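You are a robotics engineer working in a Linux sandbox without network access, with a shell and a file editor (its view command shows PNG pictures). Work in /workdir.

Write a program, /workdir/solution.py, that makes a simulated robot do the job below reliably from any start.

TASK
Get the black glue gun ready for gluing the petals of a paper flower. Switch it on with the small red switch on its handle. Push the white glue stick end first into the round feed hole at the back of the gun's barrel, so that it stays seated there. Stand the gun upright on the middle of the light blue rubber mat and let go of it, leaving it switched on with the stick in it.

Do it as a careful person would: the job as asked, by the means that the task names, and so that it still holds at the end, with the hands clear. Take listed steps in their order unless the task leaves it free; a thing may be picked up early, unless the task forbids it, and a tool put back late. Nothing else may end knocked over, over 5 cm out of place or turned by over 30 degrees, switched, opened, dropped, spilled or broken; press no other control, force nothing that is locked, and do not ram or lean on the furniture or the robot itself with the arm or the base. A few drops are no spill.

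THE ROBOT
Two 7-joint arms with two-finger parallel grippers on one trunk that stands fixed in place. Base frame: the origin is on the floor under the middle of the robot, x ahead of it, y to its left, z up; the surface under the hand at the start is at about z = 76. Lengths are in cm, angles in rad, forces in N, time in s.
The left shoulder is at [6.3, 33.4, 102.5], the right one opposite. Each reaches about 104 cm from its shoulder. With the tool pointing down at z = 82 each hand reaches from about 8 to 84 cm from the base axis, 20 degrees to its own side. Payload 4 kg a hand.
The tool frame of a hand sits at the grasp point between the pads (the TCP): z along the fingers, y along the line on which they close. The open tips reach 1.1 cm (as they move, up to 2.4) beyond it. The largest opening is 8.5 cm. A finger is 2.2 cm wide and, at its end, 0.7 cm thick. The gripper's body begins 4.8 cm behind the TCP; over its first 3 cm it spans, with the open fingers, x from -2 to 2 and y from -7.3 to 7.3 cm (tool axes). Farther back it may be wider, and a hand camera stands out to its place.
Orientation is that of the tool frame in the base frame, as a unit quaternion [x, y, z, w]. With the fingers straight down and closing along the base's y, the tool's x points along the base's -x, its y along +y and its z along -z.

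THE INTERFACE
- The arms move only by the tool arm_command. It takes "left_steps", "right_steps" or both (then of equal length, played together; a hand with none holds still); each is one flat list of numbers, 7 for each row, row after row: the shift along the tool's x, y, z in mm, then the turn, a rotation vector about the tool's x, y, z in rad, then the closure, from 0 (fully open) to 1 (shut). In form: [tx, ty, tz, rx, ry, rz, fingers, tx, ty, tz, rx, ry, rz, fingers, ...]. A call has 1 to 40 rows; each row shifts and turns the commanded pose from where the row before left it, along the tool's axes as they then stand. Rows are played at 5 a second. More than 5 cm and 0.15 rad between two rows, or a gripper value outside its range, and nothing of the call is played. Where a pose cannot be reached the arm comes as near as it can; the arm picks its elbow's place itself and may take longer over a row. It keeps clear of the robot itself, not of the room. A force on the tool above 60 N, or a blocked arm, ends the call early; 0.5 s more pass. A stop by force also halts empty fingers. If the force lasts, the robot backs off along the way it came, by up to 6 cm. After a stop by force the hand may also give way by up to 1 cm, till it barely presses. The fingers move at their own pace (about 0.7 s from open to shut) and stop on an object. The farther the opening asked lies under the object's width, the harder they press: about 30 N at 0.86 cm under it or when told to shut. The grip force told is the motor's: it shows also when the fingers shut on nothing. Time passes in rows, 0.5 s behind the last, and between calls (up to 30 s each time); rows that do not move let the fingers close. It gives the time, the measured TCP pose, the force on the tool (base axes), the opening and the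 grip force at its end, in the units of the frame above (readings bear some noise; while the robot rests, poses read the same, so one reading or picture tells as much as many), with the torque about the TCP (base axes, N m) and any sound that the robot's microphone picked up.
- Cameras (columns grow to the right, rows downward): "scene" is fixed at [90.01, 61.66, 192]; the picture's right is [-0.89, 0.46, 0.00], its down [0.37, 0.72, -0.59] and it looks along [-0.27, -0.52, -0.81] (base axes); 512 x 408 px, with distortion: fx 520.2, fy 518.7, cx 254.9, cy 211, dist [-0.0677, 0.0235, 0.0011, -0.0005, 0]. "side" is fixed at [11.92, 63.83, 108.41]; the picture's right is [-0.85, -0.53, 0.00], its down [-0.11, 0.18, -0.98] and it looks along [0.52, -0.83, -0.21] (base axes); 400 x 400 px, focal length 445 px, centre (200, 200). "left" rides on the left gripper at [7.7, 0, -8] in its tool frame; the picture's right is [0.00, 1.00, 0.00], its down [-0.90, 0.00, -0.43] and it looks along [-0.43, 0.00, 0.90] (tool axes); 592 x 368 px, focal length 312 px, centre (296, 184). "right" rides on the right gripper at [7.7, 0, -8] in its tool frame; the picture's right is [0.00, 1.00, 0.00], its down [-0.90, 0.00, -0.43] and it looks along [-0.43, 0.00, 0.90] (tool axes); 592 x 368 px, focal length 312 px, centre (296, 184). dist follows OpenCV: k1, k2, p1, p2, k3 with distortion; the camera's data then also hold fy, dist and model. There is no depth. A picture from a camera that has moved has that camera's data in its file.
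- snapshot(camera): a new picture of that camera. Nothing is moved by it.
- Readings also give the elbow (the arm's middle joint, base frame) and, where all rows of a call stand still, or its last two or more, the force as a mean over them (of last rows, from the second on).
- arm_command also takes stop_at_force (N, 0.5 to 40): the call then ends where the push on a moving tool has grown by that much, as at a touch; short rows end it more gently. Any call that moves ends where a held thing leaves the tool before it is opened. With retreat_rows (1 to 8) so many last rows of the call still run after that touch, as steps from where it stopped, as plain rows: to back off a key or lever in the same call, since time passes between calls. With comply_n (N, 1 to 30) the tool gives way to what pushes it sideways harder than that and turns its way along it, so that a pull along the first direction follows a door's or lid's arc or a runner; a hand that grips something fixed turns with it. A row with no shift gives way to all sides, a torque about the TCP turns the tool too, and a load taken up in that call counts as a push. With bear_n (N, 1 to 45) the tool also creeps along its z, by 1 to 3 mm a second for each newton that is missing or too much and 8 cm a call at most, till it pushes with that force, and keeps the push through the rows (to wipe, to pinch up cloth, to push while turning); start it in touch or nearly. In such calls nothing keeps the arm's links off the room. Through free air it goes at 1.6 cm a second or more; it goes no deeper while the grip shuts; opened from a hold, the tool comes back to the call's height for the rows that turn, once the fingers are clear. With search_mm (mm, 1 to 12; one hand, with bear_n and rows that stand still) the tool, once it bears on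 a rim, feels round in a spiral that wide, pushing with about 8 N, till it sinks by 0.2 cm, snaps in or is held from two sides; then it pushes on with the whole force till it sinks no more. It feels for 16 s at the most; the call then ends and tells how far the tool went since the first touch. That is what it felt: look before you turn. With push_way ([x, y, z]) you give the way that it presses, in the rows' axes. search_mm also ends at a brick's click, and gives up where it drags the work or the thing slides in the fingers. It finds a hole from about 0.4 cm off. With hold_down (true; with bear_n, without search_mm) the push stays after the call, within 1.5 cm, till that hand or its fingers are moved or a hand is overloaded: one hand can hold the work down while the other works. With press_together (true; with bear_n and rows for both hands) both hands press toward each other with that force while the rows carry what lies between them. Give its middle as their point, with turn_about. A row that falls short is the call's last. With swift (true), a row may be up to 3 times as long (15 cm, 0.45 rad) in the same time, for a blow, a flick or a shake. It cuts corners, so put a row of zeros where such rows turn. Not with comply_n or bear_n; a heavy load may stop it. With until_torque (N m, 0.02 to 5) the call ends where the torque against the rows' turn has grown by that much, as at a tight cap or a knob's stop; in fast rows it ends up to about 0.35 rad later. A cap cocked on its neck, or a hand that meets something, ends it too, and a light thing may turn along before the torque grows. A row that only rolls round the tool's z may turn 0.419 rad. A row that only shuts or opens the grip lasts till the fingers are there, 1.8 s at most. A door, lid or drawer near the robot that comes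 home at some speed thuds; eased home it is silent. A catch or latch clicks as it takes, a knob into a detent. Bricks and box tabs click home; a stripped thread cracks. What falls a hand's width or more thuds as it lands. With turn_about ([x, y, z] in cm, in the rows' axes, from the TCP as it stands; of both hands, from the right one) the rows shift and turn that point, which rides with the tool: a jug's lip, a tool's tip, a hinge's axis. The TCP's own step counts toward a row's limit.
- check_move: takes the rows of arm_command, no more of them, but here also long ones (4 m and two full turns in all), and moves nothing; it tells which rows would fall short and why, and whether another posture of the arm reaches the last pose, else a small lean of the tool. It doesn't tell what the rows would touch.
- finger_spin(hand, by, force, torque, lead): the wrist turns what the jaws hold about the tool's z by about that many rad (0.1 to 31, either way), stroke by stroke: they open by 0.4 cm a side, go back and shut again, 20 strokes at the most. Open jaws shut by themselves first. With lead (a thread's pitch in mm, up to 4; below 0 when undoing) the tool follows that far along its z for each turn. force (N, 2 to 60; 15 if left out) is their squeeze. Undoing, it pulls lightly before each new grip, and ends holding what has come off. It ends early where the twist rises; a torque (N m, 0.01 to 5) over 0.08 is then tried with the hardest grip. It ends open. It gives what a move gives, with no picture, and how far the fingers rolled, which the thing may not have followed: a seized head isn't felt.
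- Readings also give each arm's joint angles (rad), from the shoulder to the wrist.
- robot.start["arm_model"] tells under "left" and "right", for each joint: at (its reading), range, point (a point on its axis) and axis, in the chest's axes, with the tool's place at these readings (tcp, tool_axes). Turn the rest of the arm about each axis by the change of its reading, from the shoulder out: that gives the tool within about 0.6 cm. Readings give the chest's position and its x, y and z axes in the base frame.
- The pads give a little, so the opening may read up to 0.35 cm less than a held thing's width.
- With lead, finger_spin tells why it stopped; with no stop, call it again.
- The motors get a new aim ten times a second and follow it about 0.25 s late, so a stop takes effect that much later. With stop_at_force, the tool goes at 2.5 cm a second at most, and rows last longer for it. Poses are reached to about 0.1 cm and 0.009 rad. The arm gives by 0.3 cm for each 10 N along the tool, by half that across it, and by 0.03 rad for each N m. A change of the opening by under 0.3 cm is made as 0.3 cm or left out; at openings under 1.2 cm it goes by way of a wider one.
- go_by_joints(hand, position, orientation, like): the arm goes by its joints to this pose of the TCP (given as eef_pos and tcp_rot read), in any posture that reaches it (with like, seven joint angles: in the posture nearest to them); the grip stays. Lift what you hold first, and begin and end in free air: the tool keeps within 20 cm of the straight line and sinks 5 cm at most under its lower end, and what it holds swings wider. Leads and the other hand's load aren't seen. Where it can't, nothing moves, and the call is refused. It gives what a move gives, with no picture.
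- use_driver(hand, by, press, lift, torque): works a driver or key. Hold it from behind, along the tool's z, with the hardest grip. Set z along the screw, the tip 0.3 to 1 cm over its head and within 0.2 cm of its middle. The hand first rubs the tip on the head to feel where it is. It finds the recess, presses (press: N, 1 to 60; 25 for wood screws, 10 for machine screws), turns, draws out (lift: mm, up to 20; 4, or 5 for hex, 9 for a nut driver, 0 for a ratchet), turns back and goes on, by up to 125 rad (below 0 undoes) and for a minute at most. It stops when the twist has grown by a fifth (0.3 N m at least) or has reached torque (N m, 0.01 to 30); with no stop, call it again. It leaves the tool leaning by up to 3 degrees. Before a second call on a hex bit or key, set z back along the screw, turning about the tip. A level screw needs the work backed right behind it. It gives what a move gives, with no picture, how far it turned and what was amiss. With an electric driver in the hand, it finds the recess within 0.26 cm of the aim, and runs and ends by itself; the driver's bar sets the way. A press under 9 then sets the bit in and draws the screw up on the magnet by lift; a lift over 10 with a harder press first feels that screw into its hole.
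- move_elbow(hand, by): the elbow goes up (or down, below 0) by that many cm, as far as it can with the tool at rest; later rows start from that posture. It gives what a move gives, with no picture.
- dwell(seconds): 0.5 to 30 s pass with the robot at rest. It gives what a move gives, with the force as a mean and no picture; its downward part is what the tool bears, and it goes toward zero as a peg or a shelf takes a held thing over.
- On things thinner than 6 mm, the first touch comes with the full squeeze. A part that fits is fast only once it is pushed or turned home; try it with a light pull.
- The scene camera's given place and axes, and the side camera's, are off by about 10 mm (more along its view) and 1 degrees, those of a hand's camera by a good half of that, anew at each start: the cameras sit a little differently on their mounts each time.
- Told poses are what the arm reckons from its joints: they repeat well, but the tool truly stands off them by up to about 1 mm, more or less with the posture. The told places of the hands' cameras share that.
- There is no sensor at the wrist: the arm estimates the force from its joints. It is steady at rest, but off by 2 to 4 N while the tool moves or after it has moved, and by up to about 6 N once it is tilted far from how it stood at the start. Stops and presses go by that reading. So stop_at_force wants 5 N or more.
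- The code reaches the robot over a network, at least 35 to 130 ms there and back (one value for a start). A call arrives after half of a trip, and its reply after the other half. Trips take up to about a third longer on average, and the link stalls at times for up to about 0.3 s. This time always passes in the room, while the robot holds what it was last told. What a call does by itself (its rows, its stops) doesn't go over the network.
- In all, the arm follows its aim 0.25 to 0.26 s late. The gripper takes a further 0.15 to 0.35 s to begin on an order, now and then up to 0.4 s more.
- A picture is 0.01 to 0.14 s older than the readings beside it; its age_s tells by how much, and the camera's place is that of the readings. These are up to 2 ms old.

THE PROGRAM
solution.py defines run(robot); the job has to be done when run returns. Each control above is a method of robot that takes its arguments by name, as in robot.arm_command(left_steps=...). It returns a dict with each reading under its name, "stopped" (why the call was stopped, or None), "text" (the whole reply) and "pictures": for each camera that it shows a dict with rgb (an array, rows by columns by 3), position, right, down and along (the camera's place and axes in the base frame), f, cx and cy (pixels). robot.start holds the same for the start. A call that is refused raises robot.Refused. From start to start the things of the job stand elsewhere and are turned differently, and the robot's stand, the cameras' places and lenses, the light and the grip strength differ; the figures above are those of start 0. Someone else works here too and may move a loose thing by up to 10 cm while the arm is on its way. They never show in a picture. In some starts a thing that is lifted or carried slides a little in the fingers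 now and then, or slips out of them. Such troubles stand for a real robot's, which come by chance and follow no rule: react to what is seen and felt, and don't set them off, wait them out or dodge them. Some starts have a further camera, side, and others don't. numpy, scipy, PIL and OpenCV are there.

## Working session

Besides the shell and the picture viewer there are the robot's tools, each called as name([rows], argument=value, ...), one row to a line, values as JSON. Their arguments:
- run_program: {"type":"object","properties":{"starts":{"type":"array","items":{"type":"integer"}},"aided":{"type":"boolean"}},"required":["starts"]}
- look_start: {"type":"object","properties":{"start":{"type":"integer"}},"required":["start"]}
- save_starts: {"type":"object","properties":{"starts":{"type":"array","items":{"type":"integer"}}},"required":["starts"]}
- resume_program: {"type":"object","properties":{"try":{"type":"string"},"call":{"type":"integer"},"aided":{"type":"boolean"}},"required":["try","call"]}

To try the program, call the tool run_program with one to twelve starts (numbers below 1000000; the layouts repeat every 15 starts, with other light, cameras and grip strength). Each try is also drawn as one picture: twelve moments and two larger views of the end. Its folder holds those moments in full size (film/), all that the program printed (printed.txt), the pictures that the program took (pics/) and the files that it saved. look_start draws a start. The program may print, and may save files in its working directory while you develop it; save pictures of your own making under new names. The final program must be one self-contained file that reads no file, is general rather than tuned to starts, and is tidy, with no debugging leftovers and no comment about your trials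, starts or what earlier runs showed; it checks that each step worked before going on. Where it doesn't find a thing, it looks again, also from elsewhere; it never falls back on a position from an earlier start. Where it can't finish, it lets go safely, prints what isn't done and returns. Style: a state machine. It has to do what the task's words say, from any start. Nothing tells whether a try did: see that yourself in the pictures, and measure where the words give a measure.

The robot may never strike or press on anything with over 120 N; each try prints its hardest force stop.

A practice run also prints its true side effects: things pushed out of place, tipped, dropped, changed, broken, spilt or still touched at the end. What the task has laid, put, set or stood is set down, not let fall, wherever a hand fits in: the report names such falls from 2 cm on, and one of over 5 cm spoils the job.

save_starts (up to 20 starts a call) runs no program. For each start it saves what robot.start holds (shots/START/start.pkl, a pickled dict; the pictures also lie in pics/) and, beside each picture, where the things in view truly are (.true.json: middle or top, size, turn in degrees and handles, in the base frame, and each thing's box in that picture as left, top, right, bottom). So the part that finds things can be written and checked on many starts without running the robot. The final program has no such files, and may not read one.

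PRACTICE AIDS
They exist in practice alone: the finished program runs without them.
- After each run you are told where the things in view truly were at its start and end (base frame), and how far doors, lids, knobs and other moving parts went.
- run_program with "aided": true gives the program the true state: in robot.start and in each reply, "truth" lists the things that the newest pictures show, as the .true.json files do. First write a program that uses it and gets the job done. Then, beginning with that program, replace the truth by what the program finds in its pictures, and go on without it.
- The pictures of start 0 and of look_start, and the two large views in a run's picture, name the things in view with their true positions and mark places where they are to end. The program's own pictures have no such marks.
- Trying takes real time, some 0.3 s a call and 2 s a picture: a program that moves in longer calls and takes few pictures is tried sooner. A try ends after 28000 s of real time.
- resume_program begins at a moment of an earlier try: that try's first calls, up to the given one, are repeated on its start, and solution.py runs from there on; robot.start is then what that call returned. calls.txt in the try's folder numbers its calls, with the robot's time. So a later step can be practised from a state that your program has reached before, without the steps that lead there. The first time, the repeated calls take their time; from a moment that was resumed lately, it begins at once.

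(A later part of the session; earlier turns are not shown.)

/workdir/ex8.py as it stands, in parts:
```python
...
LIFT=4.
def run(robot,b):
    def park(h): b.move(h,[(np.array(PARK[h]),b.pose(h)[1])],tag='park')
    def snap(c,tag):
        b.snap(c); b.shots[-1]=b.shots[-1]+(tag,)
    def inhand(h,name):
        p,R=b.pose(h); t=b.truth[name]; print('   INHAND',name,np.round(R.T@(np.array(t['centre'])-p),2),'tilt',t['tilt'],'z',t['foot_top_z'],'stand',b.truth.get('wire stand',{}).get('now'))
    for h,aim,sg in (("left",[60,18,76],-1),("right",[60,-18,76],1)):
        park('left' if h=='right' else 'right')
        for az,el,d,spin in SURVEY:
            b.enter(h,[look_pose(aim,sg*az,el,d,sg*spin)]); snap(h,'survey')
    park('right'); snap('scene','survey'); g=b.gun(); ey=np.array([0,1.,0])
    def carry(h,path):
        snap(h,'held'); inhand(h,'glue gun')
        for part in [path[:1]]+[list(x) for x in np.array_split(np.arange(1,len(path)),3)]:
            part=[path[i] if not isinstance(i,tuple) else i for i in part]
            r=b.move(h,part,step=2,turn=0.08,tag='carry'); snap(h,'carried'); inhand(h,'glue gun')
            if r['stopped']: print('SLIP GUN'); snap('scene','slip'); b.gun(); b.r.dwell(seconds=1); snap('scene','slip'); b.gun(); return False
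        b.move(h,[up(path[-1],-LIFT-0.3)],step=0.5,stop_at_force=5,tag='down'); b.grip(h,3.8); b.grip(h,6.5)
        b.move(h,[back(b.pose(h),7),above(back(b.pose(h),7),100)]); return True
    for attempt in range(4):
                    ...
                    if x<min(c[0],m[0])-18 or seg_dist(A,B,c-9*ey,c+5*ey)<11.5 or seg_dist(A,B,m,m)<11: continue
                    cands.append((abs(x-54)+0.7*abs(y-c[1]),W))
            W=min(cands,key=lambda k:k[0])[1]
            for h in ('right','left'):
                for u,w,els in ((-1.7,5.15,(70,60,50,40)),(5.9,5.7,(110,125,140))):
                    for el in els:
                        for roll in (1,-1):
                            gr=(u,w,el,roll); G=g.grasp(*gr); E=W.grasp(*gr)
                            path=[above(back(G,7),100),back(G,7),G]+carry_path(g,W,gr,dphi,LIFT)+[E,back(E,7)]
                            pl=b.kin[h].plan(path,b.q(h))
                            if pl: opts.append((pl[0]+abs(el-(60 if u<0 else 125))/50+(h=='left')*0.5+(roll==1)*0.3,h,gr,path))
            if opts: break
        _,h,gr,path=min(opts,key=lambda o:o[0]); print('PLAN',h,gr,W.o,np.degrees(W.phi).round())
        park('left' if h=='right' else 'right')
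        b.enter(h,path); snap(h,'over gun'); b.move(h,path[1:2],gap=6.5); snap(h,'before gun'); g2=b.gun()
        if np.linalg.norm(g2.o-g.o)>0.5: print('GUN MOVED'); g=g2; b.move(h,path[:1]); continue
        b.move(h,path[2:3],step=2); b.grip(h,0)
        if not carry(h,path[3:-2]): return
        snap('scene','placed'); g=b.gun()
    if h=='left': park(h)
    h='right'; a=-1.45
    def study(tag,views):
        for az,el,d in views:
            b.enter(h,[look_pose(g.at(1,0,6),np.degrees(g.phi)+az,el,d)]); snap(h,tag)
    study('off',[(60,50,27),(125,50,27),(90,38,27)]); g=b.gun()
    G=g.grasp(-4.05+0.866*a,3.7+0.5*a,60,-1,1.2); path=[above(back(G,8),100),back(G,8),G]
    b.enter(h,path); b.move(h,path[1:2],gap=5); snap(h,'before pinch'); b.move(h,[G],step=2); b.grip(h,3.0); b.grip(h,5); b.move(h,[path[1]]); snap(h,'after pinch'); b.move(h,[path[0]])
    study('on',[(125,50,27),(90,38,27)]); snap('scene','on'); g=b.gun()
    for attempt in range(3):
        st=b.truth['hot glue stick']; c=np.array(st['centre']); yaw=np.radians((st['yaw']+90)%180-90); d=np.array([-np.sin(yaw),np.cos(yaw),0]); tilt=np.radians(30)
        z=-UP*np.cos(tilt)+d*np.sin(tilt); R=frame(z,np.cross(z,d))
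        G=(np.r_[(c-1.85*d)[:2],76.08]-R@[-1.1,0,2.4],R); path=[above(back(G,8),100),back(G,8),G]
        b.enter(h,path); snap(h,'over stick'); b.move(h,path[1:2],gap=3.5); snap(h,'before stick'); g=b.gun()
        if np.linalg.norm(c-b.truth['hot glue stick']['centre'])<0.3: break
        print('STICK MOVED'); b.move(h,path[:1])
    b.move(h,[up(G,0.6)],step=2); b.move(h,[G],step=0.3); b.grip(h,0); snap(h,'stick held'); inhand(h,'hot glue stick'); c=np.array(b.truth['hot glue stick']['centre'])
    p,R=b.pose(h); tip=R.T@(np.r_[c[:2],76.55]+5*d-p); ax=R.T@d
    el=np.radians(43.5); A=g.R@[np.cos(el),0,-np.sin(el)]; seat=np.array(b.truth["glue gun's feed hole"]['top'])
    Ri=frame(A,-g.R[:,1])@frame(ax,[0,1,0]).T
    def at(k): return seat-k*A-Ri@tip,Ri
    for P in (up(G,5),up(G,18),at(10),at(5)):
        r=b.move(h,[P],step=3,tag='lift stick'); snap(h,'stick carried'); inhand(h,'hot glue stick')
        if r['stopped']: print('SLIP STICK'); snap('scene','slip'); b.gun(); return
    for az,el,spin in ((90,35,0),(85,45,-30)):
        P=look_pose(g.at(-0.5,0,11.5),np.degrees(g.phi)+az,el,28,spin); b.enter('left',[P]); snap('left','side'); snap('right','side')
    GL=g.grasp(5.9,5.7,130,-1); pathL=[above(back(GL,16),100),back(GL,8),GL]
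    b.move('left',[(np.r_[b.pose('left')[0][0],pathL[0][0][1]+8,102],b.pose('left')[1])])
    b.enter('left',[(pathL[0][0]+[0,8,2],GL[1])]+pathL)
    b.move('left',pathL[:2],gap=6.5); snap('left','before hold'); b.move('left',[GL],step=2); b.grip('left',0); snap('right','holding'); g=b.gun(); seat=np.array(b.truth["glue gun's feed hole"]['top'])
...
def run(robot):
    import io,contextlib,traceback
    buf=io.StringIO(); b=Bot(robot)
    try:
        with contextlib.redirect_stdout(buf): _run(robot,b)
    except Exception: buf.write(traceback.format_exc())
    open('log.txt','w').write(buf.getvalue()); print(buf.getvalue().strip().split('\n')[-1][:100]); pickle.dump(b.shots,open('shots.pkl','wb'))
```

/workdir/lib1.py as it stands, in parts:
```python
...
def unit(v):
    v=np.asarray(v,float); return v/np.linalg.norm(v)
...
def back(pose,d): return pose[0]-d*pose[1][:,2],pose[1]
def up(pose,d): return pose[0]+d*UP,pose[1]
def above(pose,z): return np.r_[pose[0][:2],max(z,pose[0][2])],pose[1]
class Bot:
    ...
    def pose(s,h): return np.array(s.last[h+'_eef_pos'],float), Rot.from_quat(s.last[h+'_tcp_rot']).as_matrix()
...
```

```bash
cd /workdir; cat > lg.sh <<'E'
sed "s/'name': 'hot glue stick', //; s/'size'.*10.0\],//; s/; the commanded pose.*//; s/'foot_top_z': //; s/'//g; s/  */ /g" $1/log.txt | cut -c1-${2:-170}
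E
sh lg.sh runs/011_start6 | tail -n +16 | head -34;  sh lg.sh runs/011_start6 | tail -7; echo; sh lg.sh runs/011_start9 | tail -n +16 | grep -v "enter\|park"
```

```text
29.9 right enter [ 38.91 -18.82 99.49] err [ 0.01 0.01 -0.1 ] 0.006 F [0.1, -1.3, 3.5] gap 8.53 0.0 
34.7 right joints [55.05 -9.1 98.52] err [ 0.01 0.02 -0.01] 0.002 F [2.8, 0.1, 2.1] gap 8.53 0.2 
 [ 0.32 0.75 -0.47 1.04 0.43 1.56 1.71] [ 0.321 0.745 -0.464 1.04 0.426 1.56 1.714] 0.68
36.5 right enter [ 59.23 -17.31 101.73] err [-0.02 -0. 0.04] 0.007 F [-0.2, -0.4, 2.0] gap 8.53 0.1 
39.2 right park [ 37.89 -41.95 108.15] err [-0.11 0.05 0.15] 0.007 F [1.2, -1.4, 1.2] gap 8.53 0.0 
 gun [92.5, -13.9, 82.1] 76.0 0 [76.0, 88.2] switch -12.0 stand 0.3 stick {centre: [75.0, -8.0, 76.5], yaw: 0.0, tilt: 90, [76.0, 77.0]} seat [90.0, -13.2, 84.8]
PLAN left (5.9, 5.7, 140, -1) [54. -8. 76.] 90.0
40.9 right park [ 38.11 -41.95 108.02] err [0.11 0.05 0.02] 0.004 F [1.4, -1.6, 1.6] gap 8.53 0.1 
45.9 left enter [ 81.43 -10.82 100.2 ] err [0.23 0.26 0.2 ] 0.006 F [-1.1, 1.5, -0.9] gap 8.53 0.0 
48.1 left move [ 81.23 -11.17 86.53] err [ 0.03 -0.09 0.01] 0.006 F [1.3, 0.2, 0.6] gap 6.52 0.0 
 gun [92.5, -13.9, 82.1] 76.0 0 [76.0, 88.2] switch -12.0 stand 0.3 stick {centre: [75.0, -8.0, 76.5], yaw: 0.0, tilt: 90, [76.0, 77.0]} seat [90.0, -13.2, 84.8]
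50.4 left move [ 86.34 -12.42 81.93] err [-0.06 -0.04 -0.09] 0.007 F [0.5, 2.2, -0.3] gap 6.52 0.0 
52.2 left grip [ 86.37 -12.43 82. ] F [0.4, 2.1, 0.6] gap 3.08 44.3 
 INHAND glue gun [-4.1 0.09 4.79] tilt 1 z [75.9, 88.2] stand 0.2
53.5 left carry [ 86.35 -12.43 85.98] err [-0.05 -0.05 -0.04] 0.005 F [0.5, 2.1, -2.6] gap 3.08 44.8 
 INHAND glue gun [-4.1 0.05 4.82] tilt 1 z [79.8, 92.2] stand 0.2
56.5 left carry [72.68 -7.1 85.98] err [ 0.07 0.04 -0.04] 0.006 F [-0.7, 1.9, -2.6] gap 3.08 44.5 
 INHAND glue gun [-4.09 0.08 4.9 ] tilt 1 z [79.9, 92.2] stand 0.2
58.9 left carry [60.07 -3.06 86.08] err [0.02 0.06 0.06] 0.004 F [0.8, 0.4, -2.8] gap 3.08 44.3 
 INHAND glue gun [-4.13 0.04 4.86] tilt 1 z [79.9, 92.4] stand 0.2
60.6 left carry [54.04 -1.71 86.02] err [ 0.04 0.01 -0. ] 0.008 F [0.1, 0.5, -2.5] gap 3.08 44.4 
 INHAND glue gun [-4.09 0.01 4.91] tilt 1 z [79.8, 92.2] stand 0.2
63.5 left down [54.1 -1.74 81.98] err [ 0.1 -0.02 0.26] 0.006 F [0.1, -0.4, 0.7] gap 3.08 44.7 stopped in row 9 (left hand): the force on the tool changed by as much as w
65.4 left grip [53.97 -1.66 81.98] F [-0.2, 0.1, -0.2] gap 3.79 0.1 
66.6 left grip [53.97 -1.66 81.99] F [-0.1, 0.1, -0.2] gap 6.48 0.1 
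68.4 left move [ 53.91 3.59 100.03] err [-0.06 -0.14 0.03] 0.003 F [0.6, -0.6, -0.9] gap 6.48 0.1 
 gun [54.2, -8.0, 82.1] 1.0 1 [75.9, 88.2] switch -12.0 stand -0.0 stick {centre: [75.0, -8.0, 76.5], yaw: 0.0, tilt: 90, [76.0, 77.0]} seat [54.1, -5.5, 84.8]
71.9 left park [ 38.08 35.97 108.07] err [ 0.08 -0.03 0.07] 0.002 F [1.0, -0.7, -1.3] gap 6.48 0.0 
75.0 right enter [47.78 -1.83 96.66] err [ 0.02 0.04 -0.03] 0.004 F [1.3, -0.5, 1.8] gap 8.53 0.1 
76.9 right enter [ 48.5 -13.2 96.66] err [-0.03 0.02 0.07] 0.007 F [1.2, -1.5, 1.6] gap 8.53 0.1 
78.7 right enter [43.37 -7.38 94.81] err [-0. -0.15 -0.09] 0.006 F [1.0, -0.9, 3.5] gap 8.53 0.0 
 gun [54.2, -8.0, 82.1] 1.0 1 [75.9, 88.2] switch -12.0 stand -0.0 stick {centre: [75.0, -8.0, 76.5], yaw: 0.0, tilt: 90, [76.0, 77.0]} seat [54.1, -5.5, 84.8]
82.2 right enter [ 54.34 -17.86 100.11] err [-0.03 0.04 0.11] 0.003 F [1.2, -0.4, 1.7] gap 8.53 0.0 
83.6 right move [ 54.38 -17.87 86.8 ] err [ 0.01 0.03 -0.14] 0.001 F [-1.2, 0.7, 1.0] gap 5.0 0.0 
 File "solution.py", line 199, in run
 b.enter(h,path); snap(h,over stick); b.move(h,path[1:2],gap=3.5); snap(h,before stick); g=b.gun()
 ~~~~~~~^^^^^^^^
 File "solution.py", line 112, in enter
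 if pl is None: raise RuntimeError(no plan)
 ^^^^^^^^^^^^^^^^^^^^^^^^^^^^^
RuntimeError: no plan

34.5 right joints [55.04 -9.08 98.52] err [-0. 0.04 -0.01] 0.005 F [-0.7, -3.0, 0.9] gap 8.51 0.0 
 [ 0.32 0.75 -0.47 1.04 0.43 1.56 1.71] [ 0.319 0.745 -0.469 1.045 0.433 1.557 1.71 ] 0.68
 gun [76.2, -0.4, 82.1] -170.0 0 [76.1, 88.1] switch None stand 0.6 stick {centre: [70.0, 2.0, 76.5], yaw: 0.0, tilt: 90, [76.0, 77.0]} seat [76.7, -2.9, 84.8]
PLAN left (-1.7, 5.15, 60, -1) [54. 2. 76.] 90.0
44.8 left move [75.4 4.99 87.67] err [0.15 0.02 0.02] 0.006 F [-1.7, -2.3, 0.9] gap 6.53 0.1 
 gun [76.2, -0.4, 82.1] -170.0 0 [76.1, 88.1] switch -12.0 stand 0.6 stick {centre: [70.0, 2.0, 76.5], yaw: 0.0, tilt: 90, [76.0, 77.0]} seat [76.7, -2.9, 84.8]
46.3 left move [75.86 1.48 81.52] err [-0. -0.04 -0.06] 0.009 F [0.1, -1.7, 0.8] gap 6.53 0.0 
47.9 left grip [75.85 1.55 81.58] F [-0.6, -2.2, 0.9] gap 2.91 43.8 
 INHAND glue gun [ 1.99 -0.11 0.55] tilt 0 z [76.1, 88.1] stand 0.8
49.3 left carry [75.88 1.47 85.47] err [ 0.02 -0.05 -0.11] 0.008 F [-0.4, -2.4, -0.3] gap 2.91 43.5 
 INHAND glue gun [ 2.06 -0.06 0.45] tilt 1 z [80.0, 92.1] stand 0.7
53.3 left carry [65.39 1.02 85.7 ] err [-0.02 0.05 0.12] 0.010 F [0.0, -0.3, -1.3] gap 2.91 44.1 
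 INHAND glue gun [ 2.01 -0.12 0.58] tilt 1 z [80.2, 92.3] stand 0.7
56.4 left carry [5.918e+01 2.000e-02 8.555e+01] err [ 0.04 -0.03 -0.03] 0.004 F [-0.9, 1.1, -1.7] gap 2.91 44.2 
 INHAND glue gun [2.01 0.03 0.64] tilt 1 z [80.0, 92.0] stand 0.7
59.5 left carry [5.397e+01 7.000e-02 8.556e+01] err [-0.03 0.02 -0.02] 0.008 F [-1.4, 0.4, -2.3] gap 2.91 43.6 
 INHAND glue gun [1.98 0.03 0.63] tilt 1 z [79.9, 92.1] stand 0.7
62.1 left down [53.96 0.09 81.7 ] err [-0.04 0.04 0.42] 0.009 F [-3.3, -1.0, 0.3] gap 2.91 44.1 stopped in row 9 (left hand): the force on the tool changed by as much as 
63.3 left grip [5.401e+01 3.000e-02 8.171e+01] F [-3.5, -1.2, 0.5] gap 3.81 0.1 
64.7 left grip [5.401e+01 3.000e-02 8.171e+01] F [-3.5, -1.1, 0.4] gap 6.53 0.1 
66.7 left move [54. -3.5 93.56] err [-0.07 -0.04 -6.44] 0.003 F [-0.6, 0.5, -1.1] gap 6.53 0.1 left hand out of reach, approached as far as the arm can: row 4 (row 4: joi
 gun [54.1, 2.0, 82.0] -4.0 1 [75.9, 88.2] switch -12.0 stand 1.2 stick {centre: [70.0, 2.0, 76.5], yaw: 0.0, tilt: 90, [76.0, 77.0]} seat [54.2, 4.5, 84.8]
79.0 right joints [47.99 -2.45 96.65] err [ 0.04 0. -0.01] 0.005 F [-1.1, -1.3, -1.6] gap 8.51 0.0 
 [-0.24 0.79 -1.36 1.68 0.85 1. 2.04] [-0.237 0.78 -1.344 1.681 0.841 0.997 2.04 ] 0.55
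 gun [54.1, 2.0, 82.0] -4.0 1 [75.9, 88.2] switch -12.0 stand 1.2 stick {centre: [70.0, 2.0, 76.5], yaw: 0.0, tilt: 90, [76.0, 77.0]} seat [54.2, 4.5, 84.8]
85.7 right move [53.41 -7.92 86.96] err [ 0. -0.04 0.02] 0.003 F [0.1, -2.2, 1.2] gap 5.04 0.1 
87.4 right move [53.85 -3.97 79.94] err [ 0.16 -0.08 -0.07] 0.008 F [2.5, -2.3, 0.9] gap 5.04 0.1 
88.6 right grip [53.71 -3.92 79.92] F [0.7, -2.2, 0.8] gap 3.12 16.0 heard: click
89.9 right grip [53.76 -3.94 79.95] F [1.8, -2.6, 0.4] gap 4.96 0.1 
91.1 right move [53.38 -7.93 87.05] err [-0.03 -0.05 0.11] 0.002 F [0.2, 0.3, -1.6] gap 4.96 0.1 
92.7 right move [53.44 -7.81 99.97] err [ 0.03 0.07 -0.03] 0.001 F [-0.1, -1.1, -2.1] gap 4.96 0.1 
 gun [54.5, 2.0, 82.0] -8.0 1 [75.9, 88.2] switch 12.0 stand 1.2 stick {centre: [70.0, 2.0, 76.5], yaw: 0.0, tilt: 90, [76.0, 77.0]} seat [54.9, 4.6, 84.8]
103.0 right move [70.15 -4.1 85.67] err [ 0.15 -0. 0.03] 0.003 F [0.5, 0.0, 0.8] gap 3.47 0.0 
 gun [54.5, 2.0, 82.0] -8.0 1 [75.9, 88.2] switch 12.0 stand 1.2 stick {centre: [70.0, 2.0, 76.5], yaw: 0.0, tilt: 90, [76.0, 77.0]} seat [54.9, 4.6, 84.8]
104.6 right move [69.9 -0.11 79.27] err [-0.1 -0.01 -0.04] 0.006 F [0.1, 0.7, -1.4] gap 3.47 0.1 
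105.6 right move [ 7.000e+01 -1.000e-02 7.872e+01] err [0. 0.09 0.01] 0.005 F [-0.2, -0.3, 0.3] gap 3.47 0.1 
107.0 right grip [ 7.001e+01 -1.000e-02 7.873e+01] F [-0.2, 0.0, 0.5] gap 1.09 43.7 
 INHAND hot glue stick [ 0.62 -0. 2.94] tilt 90 z [76.0, 77.1] stand 1.2
108.1 right lift stick [69.93 -0.12 83.7 ] err [-0.07 -0.02 -0.01] 0.005 F [0.4, -2.1, -0.7] gap 1.09 44.0 
 INHAND hot glue stick [0.66 0.06 2.91] tilt 90 z [80.9, 82.1] stand 1.2
109.7 right lift stick [69.95 -0.15 96.71] err [-0.05 -0.05 0. ] 0.010 F [0.1, -1.0, -1.8] gap 1.09 44.2 
 INHAND hot glue stick [0.71 0.05 2.86] tilt 90 z [94.0, 95.1] stand 1.2
111.8 right lift stick [53.4 -6.18 98.16] err [ 0.01 -0.05 0.07] 0.004 F [0.2, -0.4, 0.9] gap 1.09 43.4 
 INHAND hot glue stick [ 0.67 -0.01 2.88] tilt 46 z [91.4, 99.1] stand 1.2
112.8 right lift stick [53.83 -2.41 94.58] err [-0.07 0.13 -0.07] 0.004 F [-1.7, -1.6, 0.6] gap 1.09 43.4 
 INHAND hot glue stick [ 0.6 -0.01 2.92] tilt 46 z [87.8, 95.4] stand 1.2
124.9 left joints [ 42.32 3.52 100.33] err [ 0.03 0.02 -0.06] 0.005 F [1.0, -1.2, 0.0] gap 6.53 0.1 
 [ 0.33 0.23 -0.67 1.94 0.75 0.76 1.77] [ 0.342 0.23 -0.658 1.943 0.754 0.756 1.763] 0.7
129.3 left move [ 44.51 26.28 102.12] err [-0.04 -0.07 0.12] 0.002 F [-0.1, -1.1, -0.5] gap 6.53 0.0 
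143.0 left joints [ 56.84 26.39 101.98] err [ 0.04 0.04 -0.02] 0.002 F [-0.3, -2.2, 1.3] gap 6.53 0.1 
 [-0.64 0.79 -0.83 1.24 -0.14 1.39 -1.44] [-0.623 0.778 -0.784 1.234 -0.175 1.396 -1.41 ] 0.71
145.0 left move [56.1 13.21 88.16] err [ 0.02 -0.04 -0.05] 0.004 F [-0.5, -1.8, 0.2] gap 6.53 0.1 
146.5 left move [55.38 8.25 82.11] err [0.01 0.09 0.03] 0.006 F [-0.3, -1.5, 0.5] gap 6.53 0.1 
148.2 left grip [55.36 8.26 82.15] F [-0.6, -1.3, 0.5] gap 3.07 44.3 
 gun [54.5, 2.0, 82.0] -8.0 1 [75.9, 88.2] switch 12.0 stand 1.2 stick {centre: [53.8, -2.5, 91.6], yaw: -6.0, tilt: 46, [87.8, 95.5]} seat [54.9, 4.6, 84.8]
149.1 right move [54.07 -1.77 94.02] err [0.07 0.05 0.06] 0.005 F [-2.1, -0.8, 0.6] gap 1.09 43.7 
 gun [54.5, 2.0, 82.0] -8.0 1 [75.9, 88.2] switch 12.0 stand 1.2 stick {centre: [54.0, -1.8, 91.0], yaw: -6.0, tilt: 46, [87.2, 94.9]} seat [54.9, 4.6, 84.8]
153.0 right insert [54.57 1.18 91.14] err [ 0.11 -0.3 0.35] 0.008 F [-1.9, -7.3, 8.1] gap 1.09 44.1 
 k -0.16
155.1 right grip [54.59 1.05 91.14] F [-0.5, -0.9, -0.2] gap 3.55 0.0 
156.1 right move [54.5 1.43 95.75] err [-0.09 0.38 -0.39] 0.012 F [-0.5, 0.6, 0.5] gap 3.55 0.2 
 gun [54.5, 2.0, 82.1] -8.0 1 [75.9, 88.2] switch 12.0 stand 3.1 stick {centre: [54.5, 0.6, 88.0], yaw: -7.0, tilt: 52, [84.5, 91.5]} seat [54.9, 4.5, 84.8]
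 INHAND glue gun [-4.68 -0.03 4.13] tilt 1 z [75.9, 88.2] stand 2.8
160.6 left carry [55.29 8.18 86.05] err [-0.08 0.02 -0.03] 0.007 F [0.5, -1.2, -1.1] gap 3.07 44.0 
 INHAND glue gun [-4.71 -0.03 4.1 ] tilt 1 z [79.7, 92.1] stand 2.8
162.1 left carry [60.81 13.67 86.09] err [ 0.07 0.02 -0.06] 0.008 F [-2.5, -0.8, -1.9] gap 3.07 43.9 
 INHAND glue gun [-4.71 0.06 4.14] tilt 0 z [80.0, 92.1] stand 2.8
164.3 left carry [66.06 18.95 86.3 ] err [-0.05 -0.07 0.08] 0.007 F [-0.2, -0.5, -3.3] gap 3.07 43.5 
 INHAND glue gun [-4.8 -0.02 4.12] tilt 1 z [79.9, 92.4] stand 2.8
165.8 left carry [71.48 24.25 86.27] err [-0.02 -0.01 -0.01] 0.008 F [0.6, -2.6, -3.9] gap 3.07 43.6 
 INHAND glue gun [-4.72 0.05 4.05] tilt 1 z [80.1, 92.4] stand 2.8
168.3 left down [71.56 24.23 82.77] err [ 0.06 -0.03 0.79] 0.003 F [0.3, -2.0, -0.9] gap 3.07 44.1 stopped in row 9 (left hand): the force on the tool changed by as much 
170.2 left grip [71.59 24.32 82.8 ] F [0.1, -3.0, 0.3] gap 3.81 0.1 
171.4 left grip [71.6 24.32 82.79] F [0.1, -3.0, 0.4] gap 6.48 0.1 
173.0 left move [70.2 28.68 99.96] err [-0.1 0.06 -0.04] 0.003 F [0.4, -0.9, -0.5] gap 6.48 0.0 
 gun [72.6, 18.2, 82.1] 8.0 0 [76.1, 88.2] switch 12.0 stand 4.1 stick {centre: [72.5, 16.9, 88.1], yaw: 6.0, tilt: 51, [84.6, 91.7]} seat [72.2, 20.8, 84.9]
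185.9 left joints [64.39 21.5 99.9 ] err [-0.05 -0.01 -0.03] 0.007 F [-1.2, -1.0, -1.1] gap 6.48 0.0 
 [-0.37 0.9 -1.27 1.17 0.86 1.41 2.49] [-0.36 0.894 -1.244 1.164 0.845 1.407 2.501] 0.66
mat {name: silicone drip mat, centre: [73.3, 18.3, 76.1], size: [10.0, 12.0, 0.2], yaw: 157.0, tilt: 0, [76.0, 76.2]}
DONE
```

View /workdir/runs/011_start9/film.png

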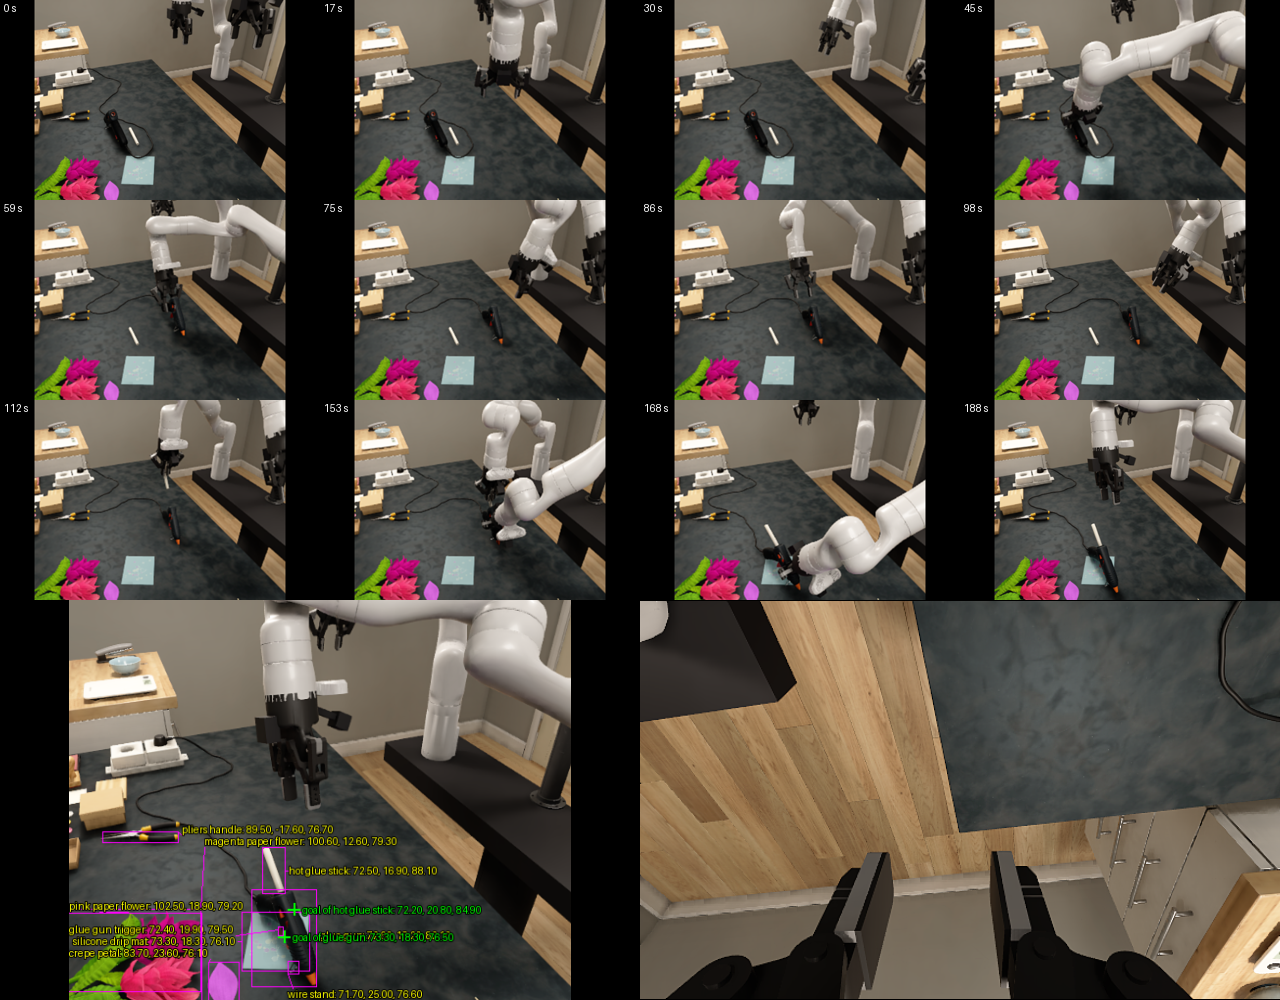

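```bash
cd /workdir; python3 - <<'E'
s=open('ex8.py').read()
s=s.replace("def run(robot,b):\n","""def run(robot,b):
    def hover(h,pose,z):
        p,R=above(pose,z); k=b.kin[h]; d=unit(np.r_[(k.pt[1]-p+31*R[:,2])[:2],0])
        for i in range(20):
            if np.linalg.norm(p-31*R[:,2]-k.pt[1])<71: break
            p=p+d
        return p,R
""")
s=s.replace("path=[above(back(G,8),100),back(G,8),G]","path=[hover(h,back(G,8),99),back(G,8),G]")
s=s.replace("path=[above(back(G,7),100),back(G,7),G]","path=[hover(h,back(G,7),99),back(G,7),G]")
s=s.replace("above(back(b.pose(h),7),100)]","hover(h,back(b.pose(h),7),99)]")
s=s.replace("(up(G,5),up(G,18),at(10),at(5))","(up(G,5),hover(h,G,97),at(10),at(5))")
s=s.replace("up(path[-1],-LIFT-0.3)","up(path[-1],-LIFT)")
open('ex8.py','w').write(s)
E
cat lib1.py ex8.py > solution.py
```

```text
(no output)
```

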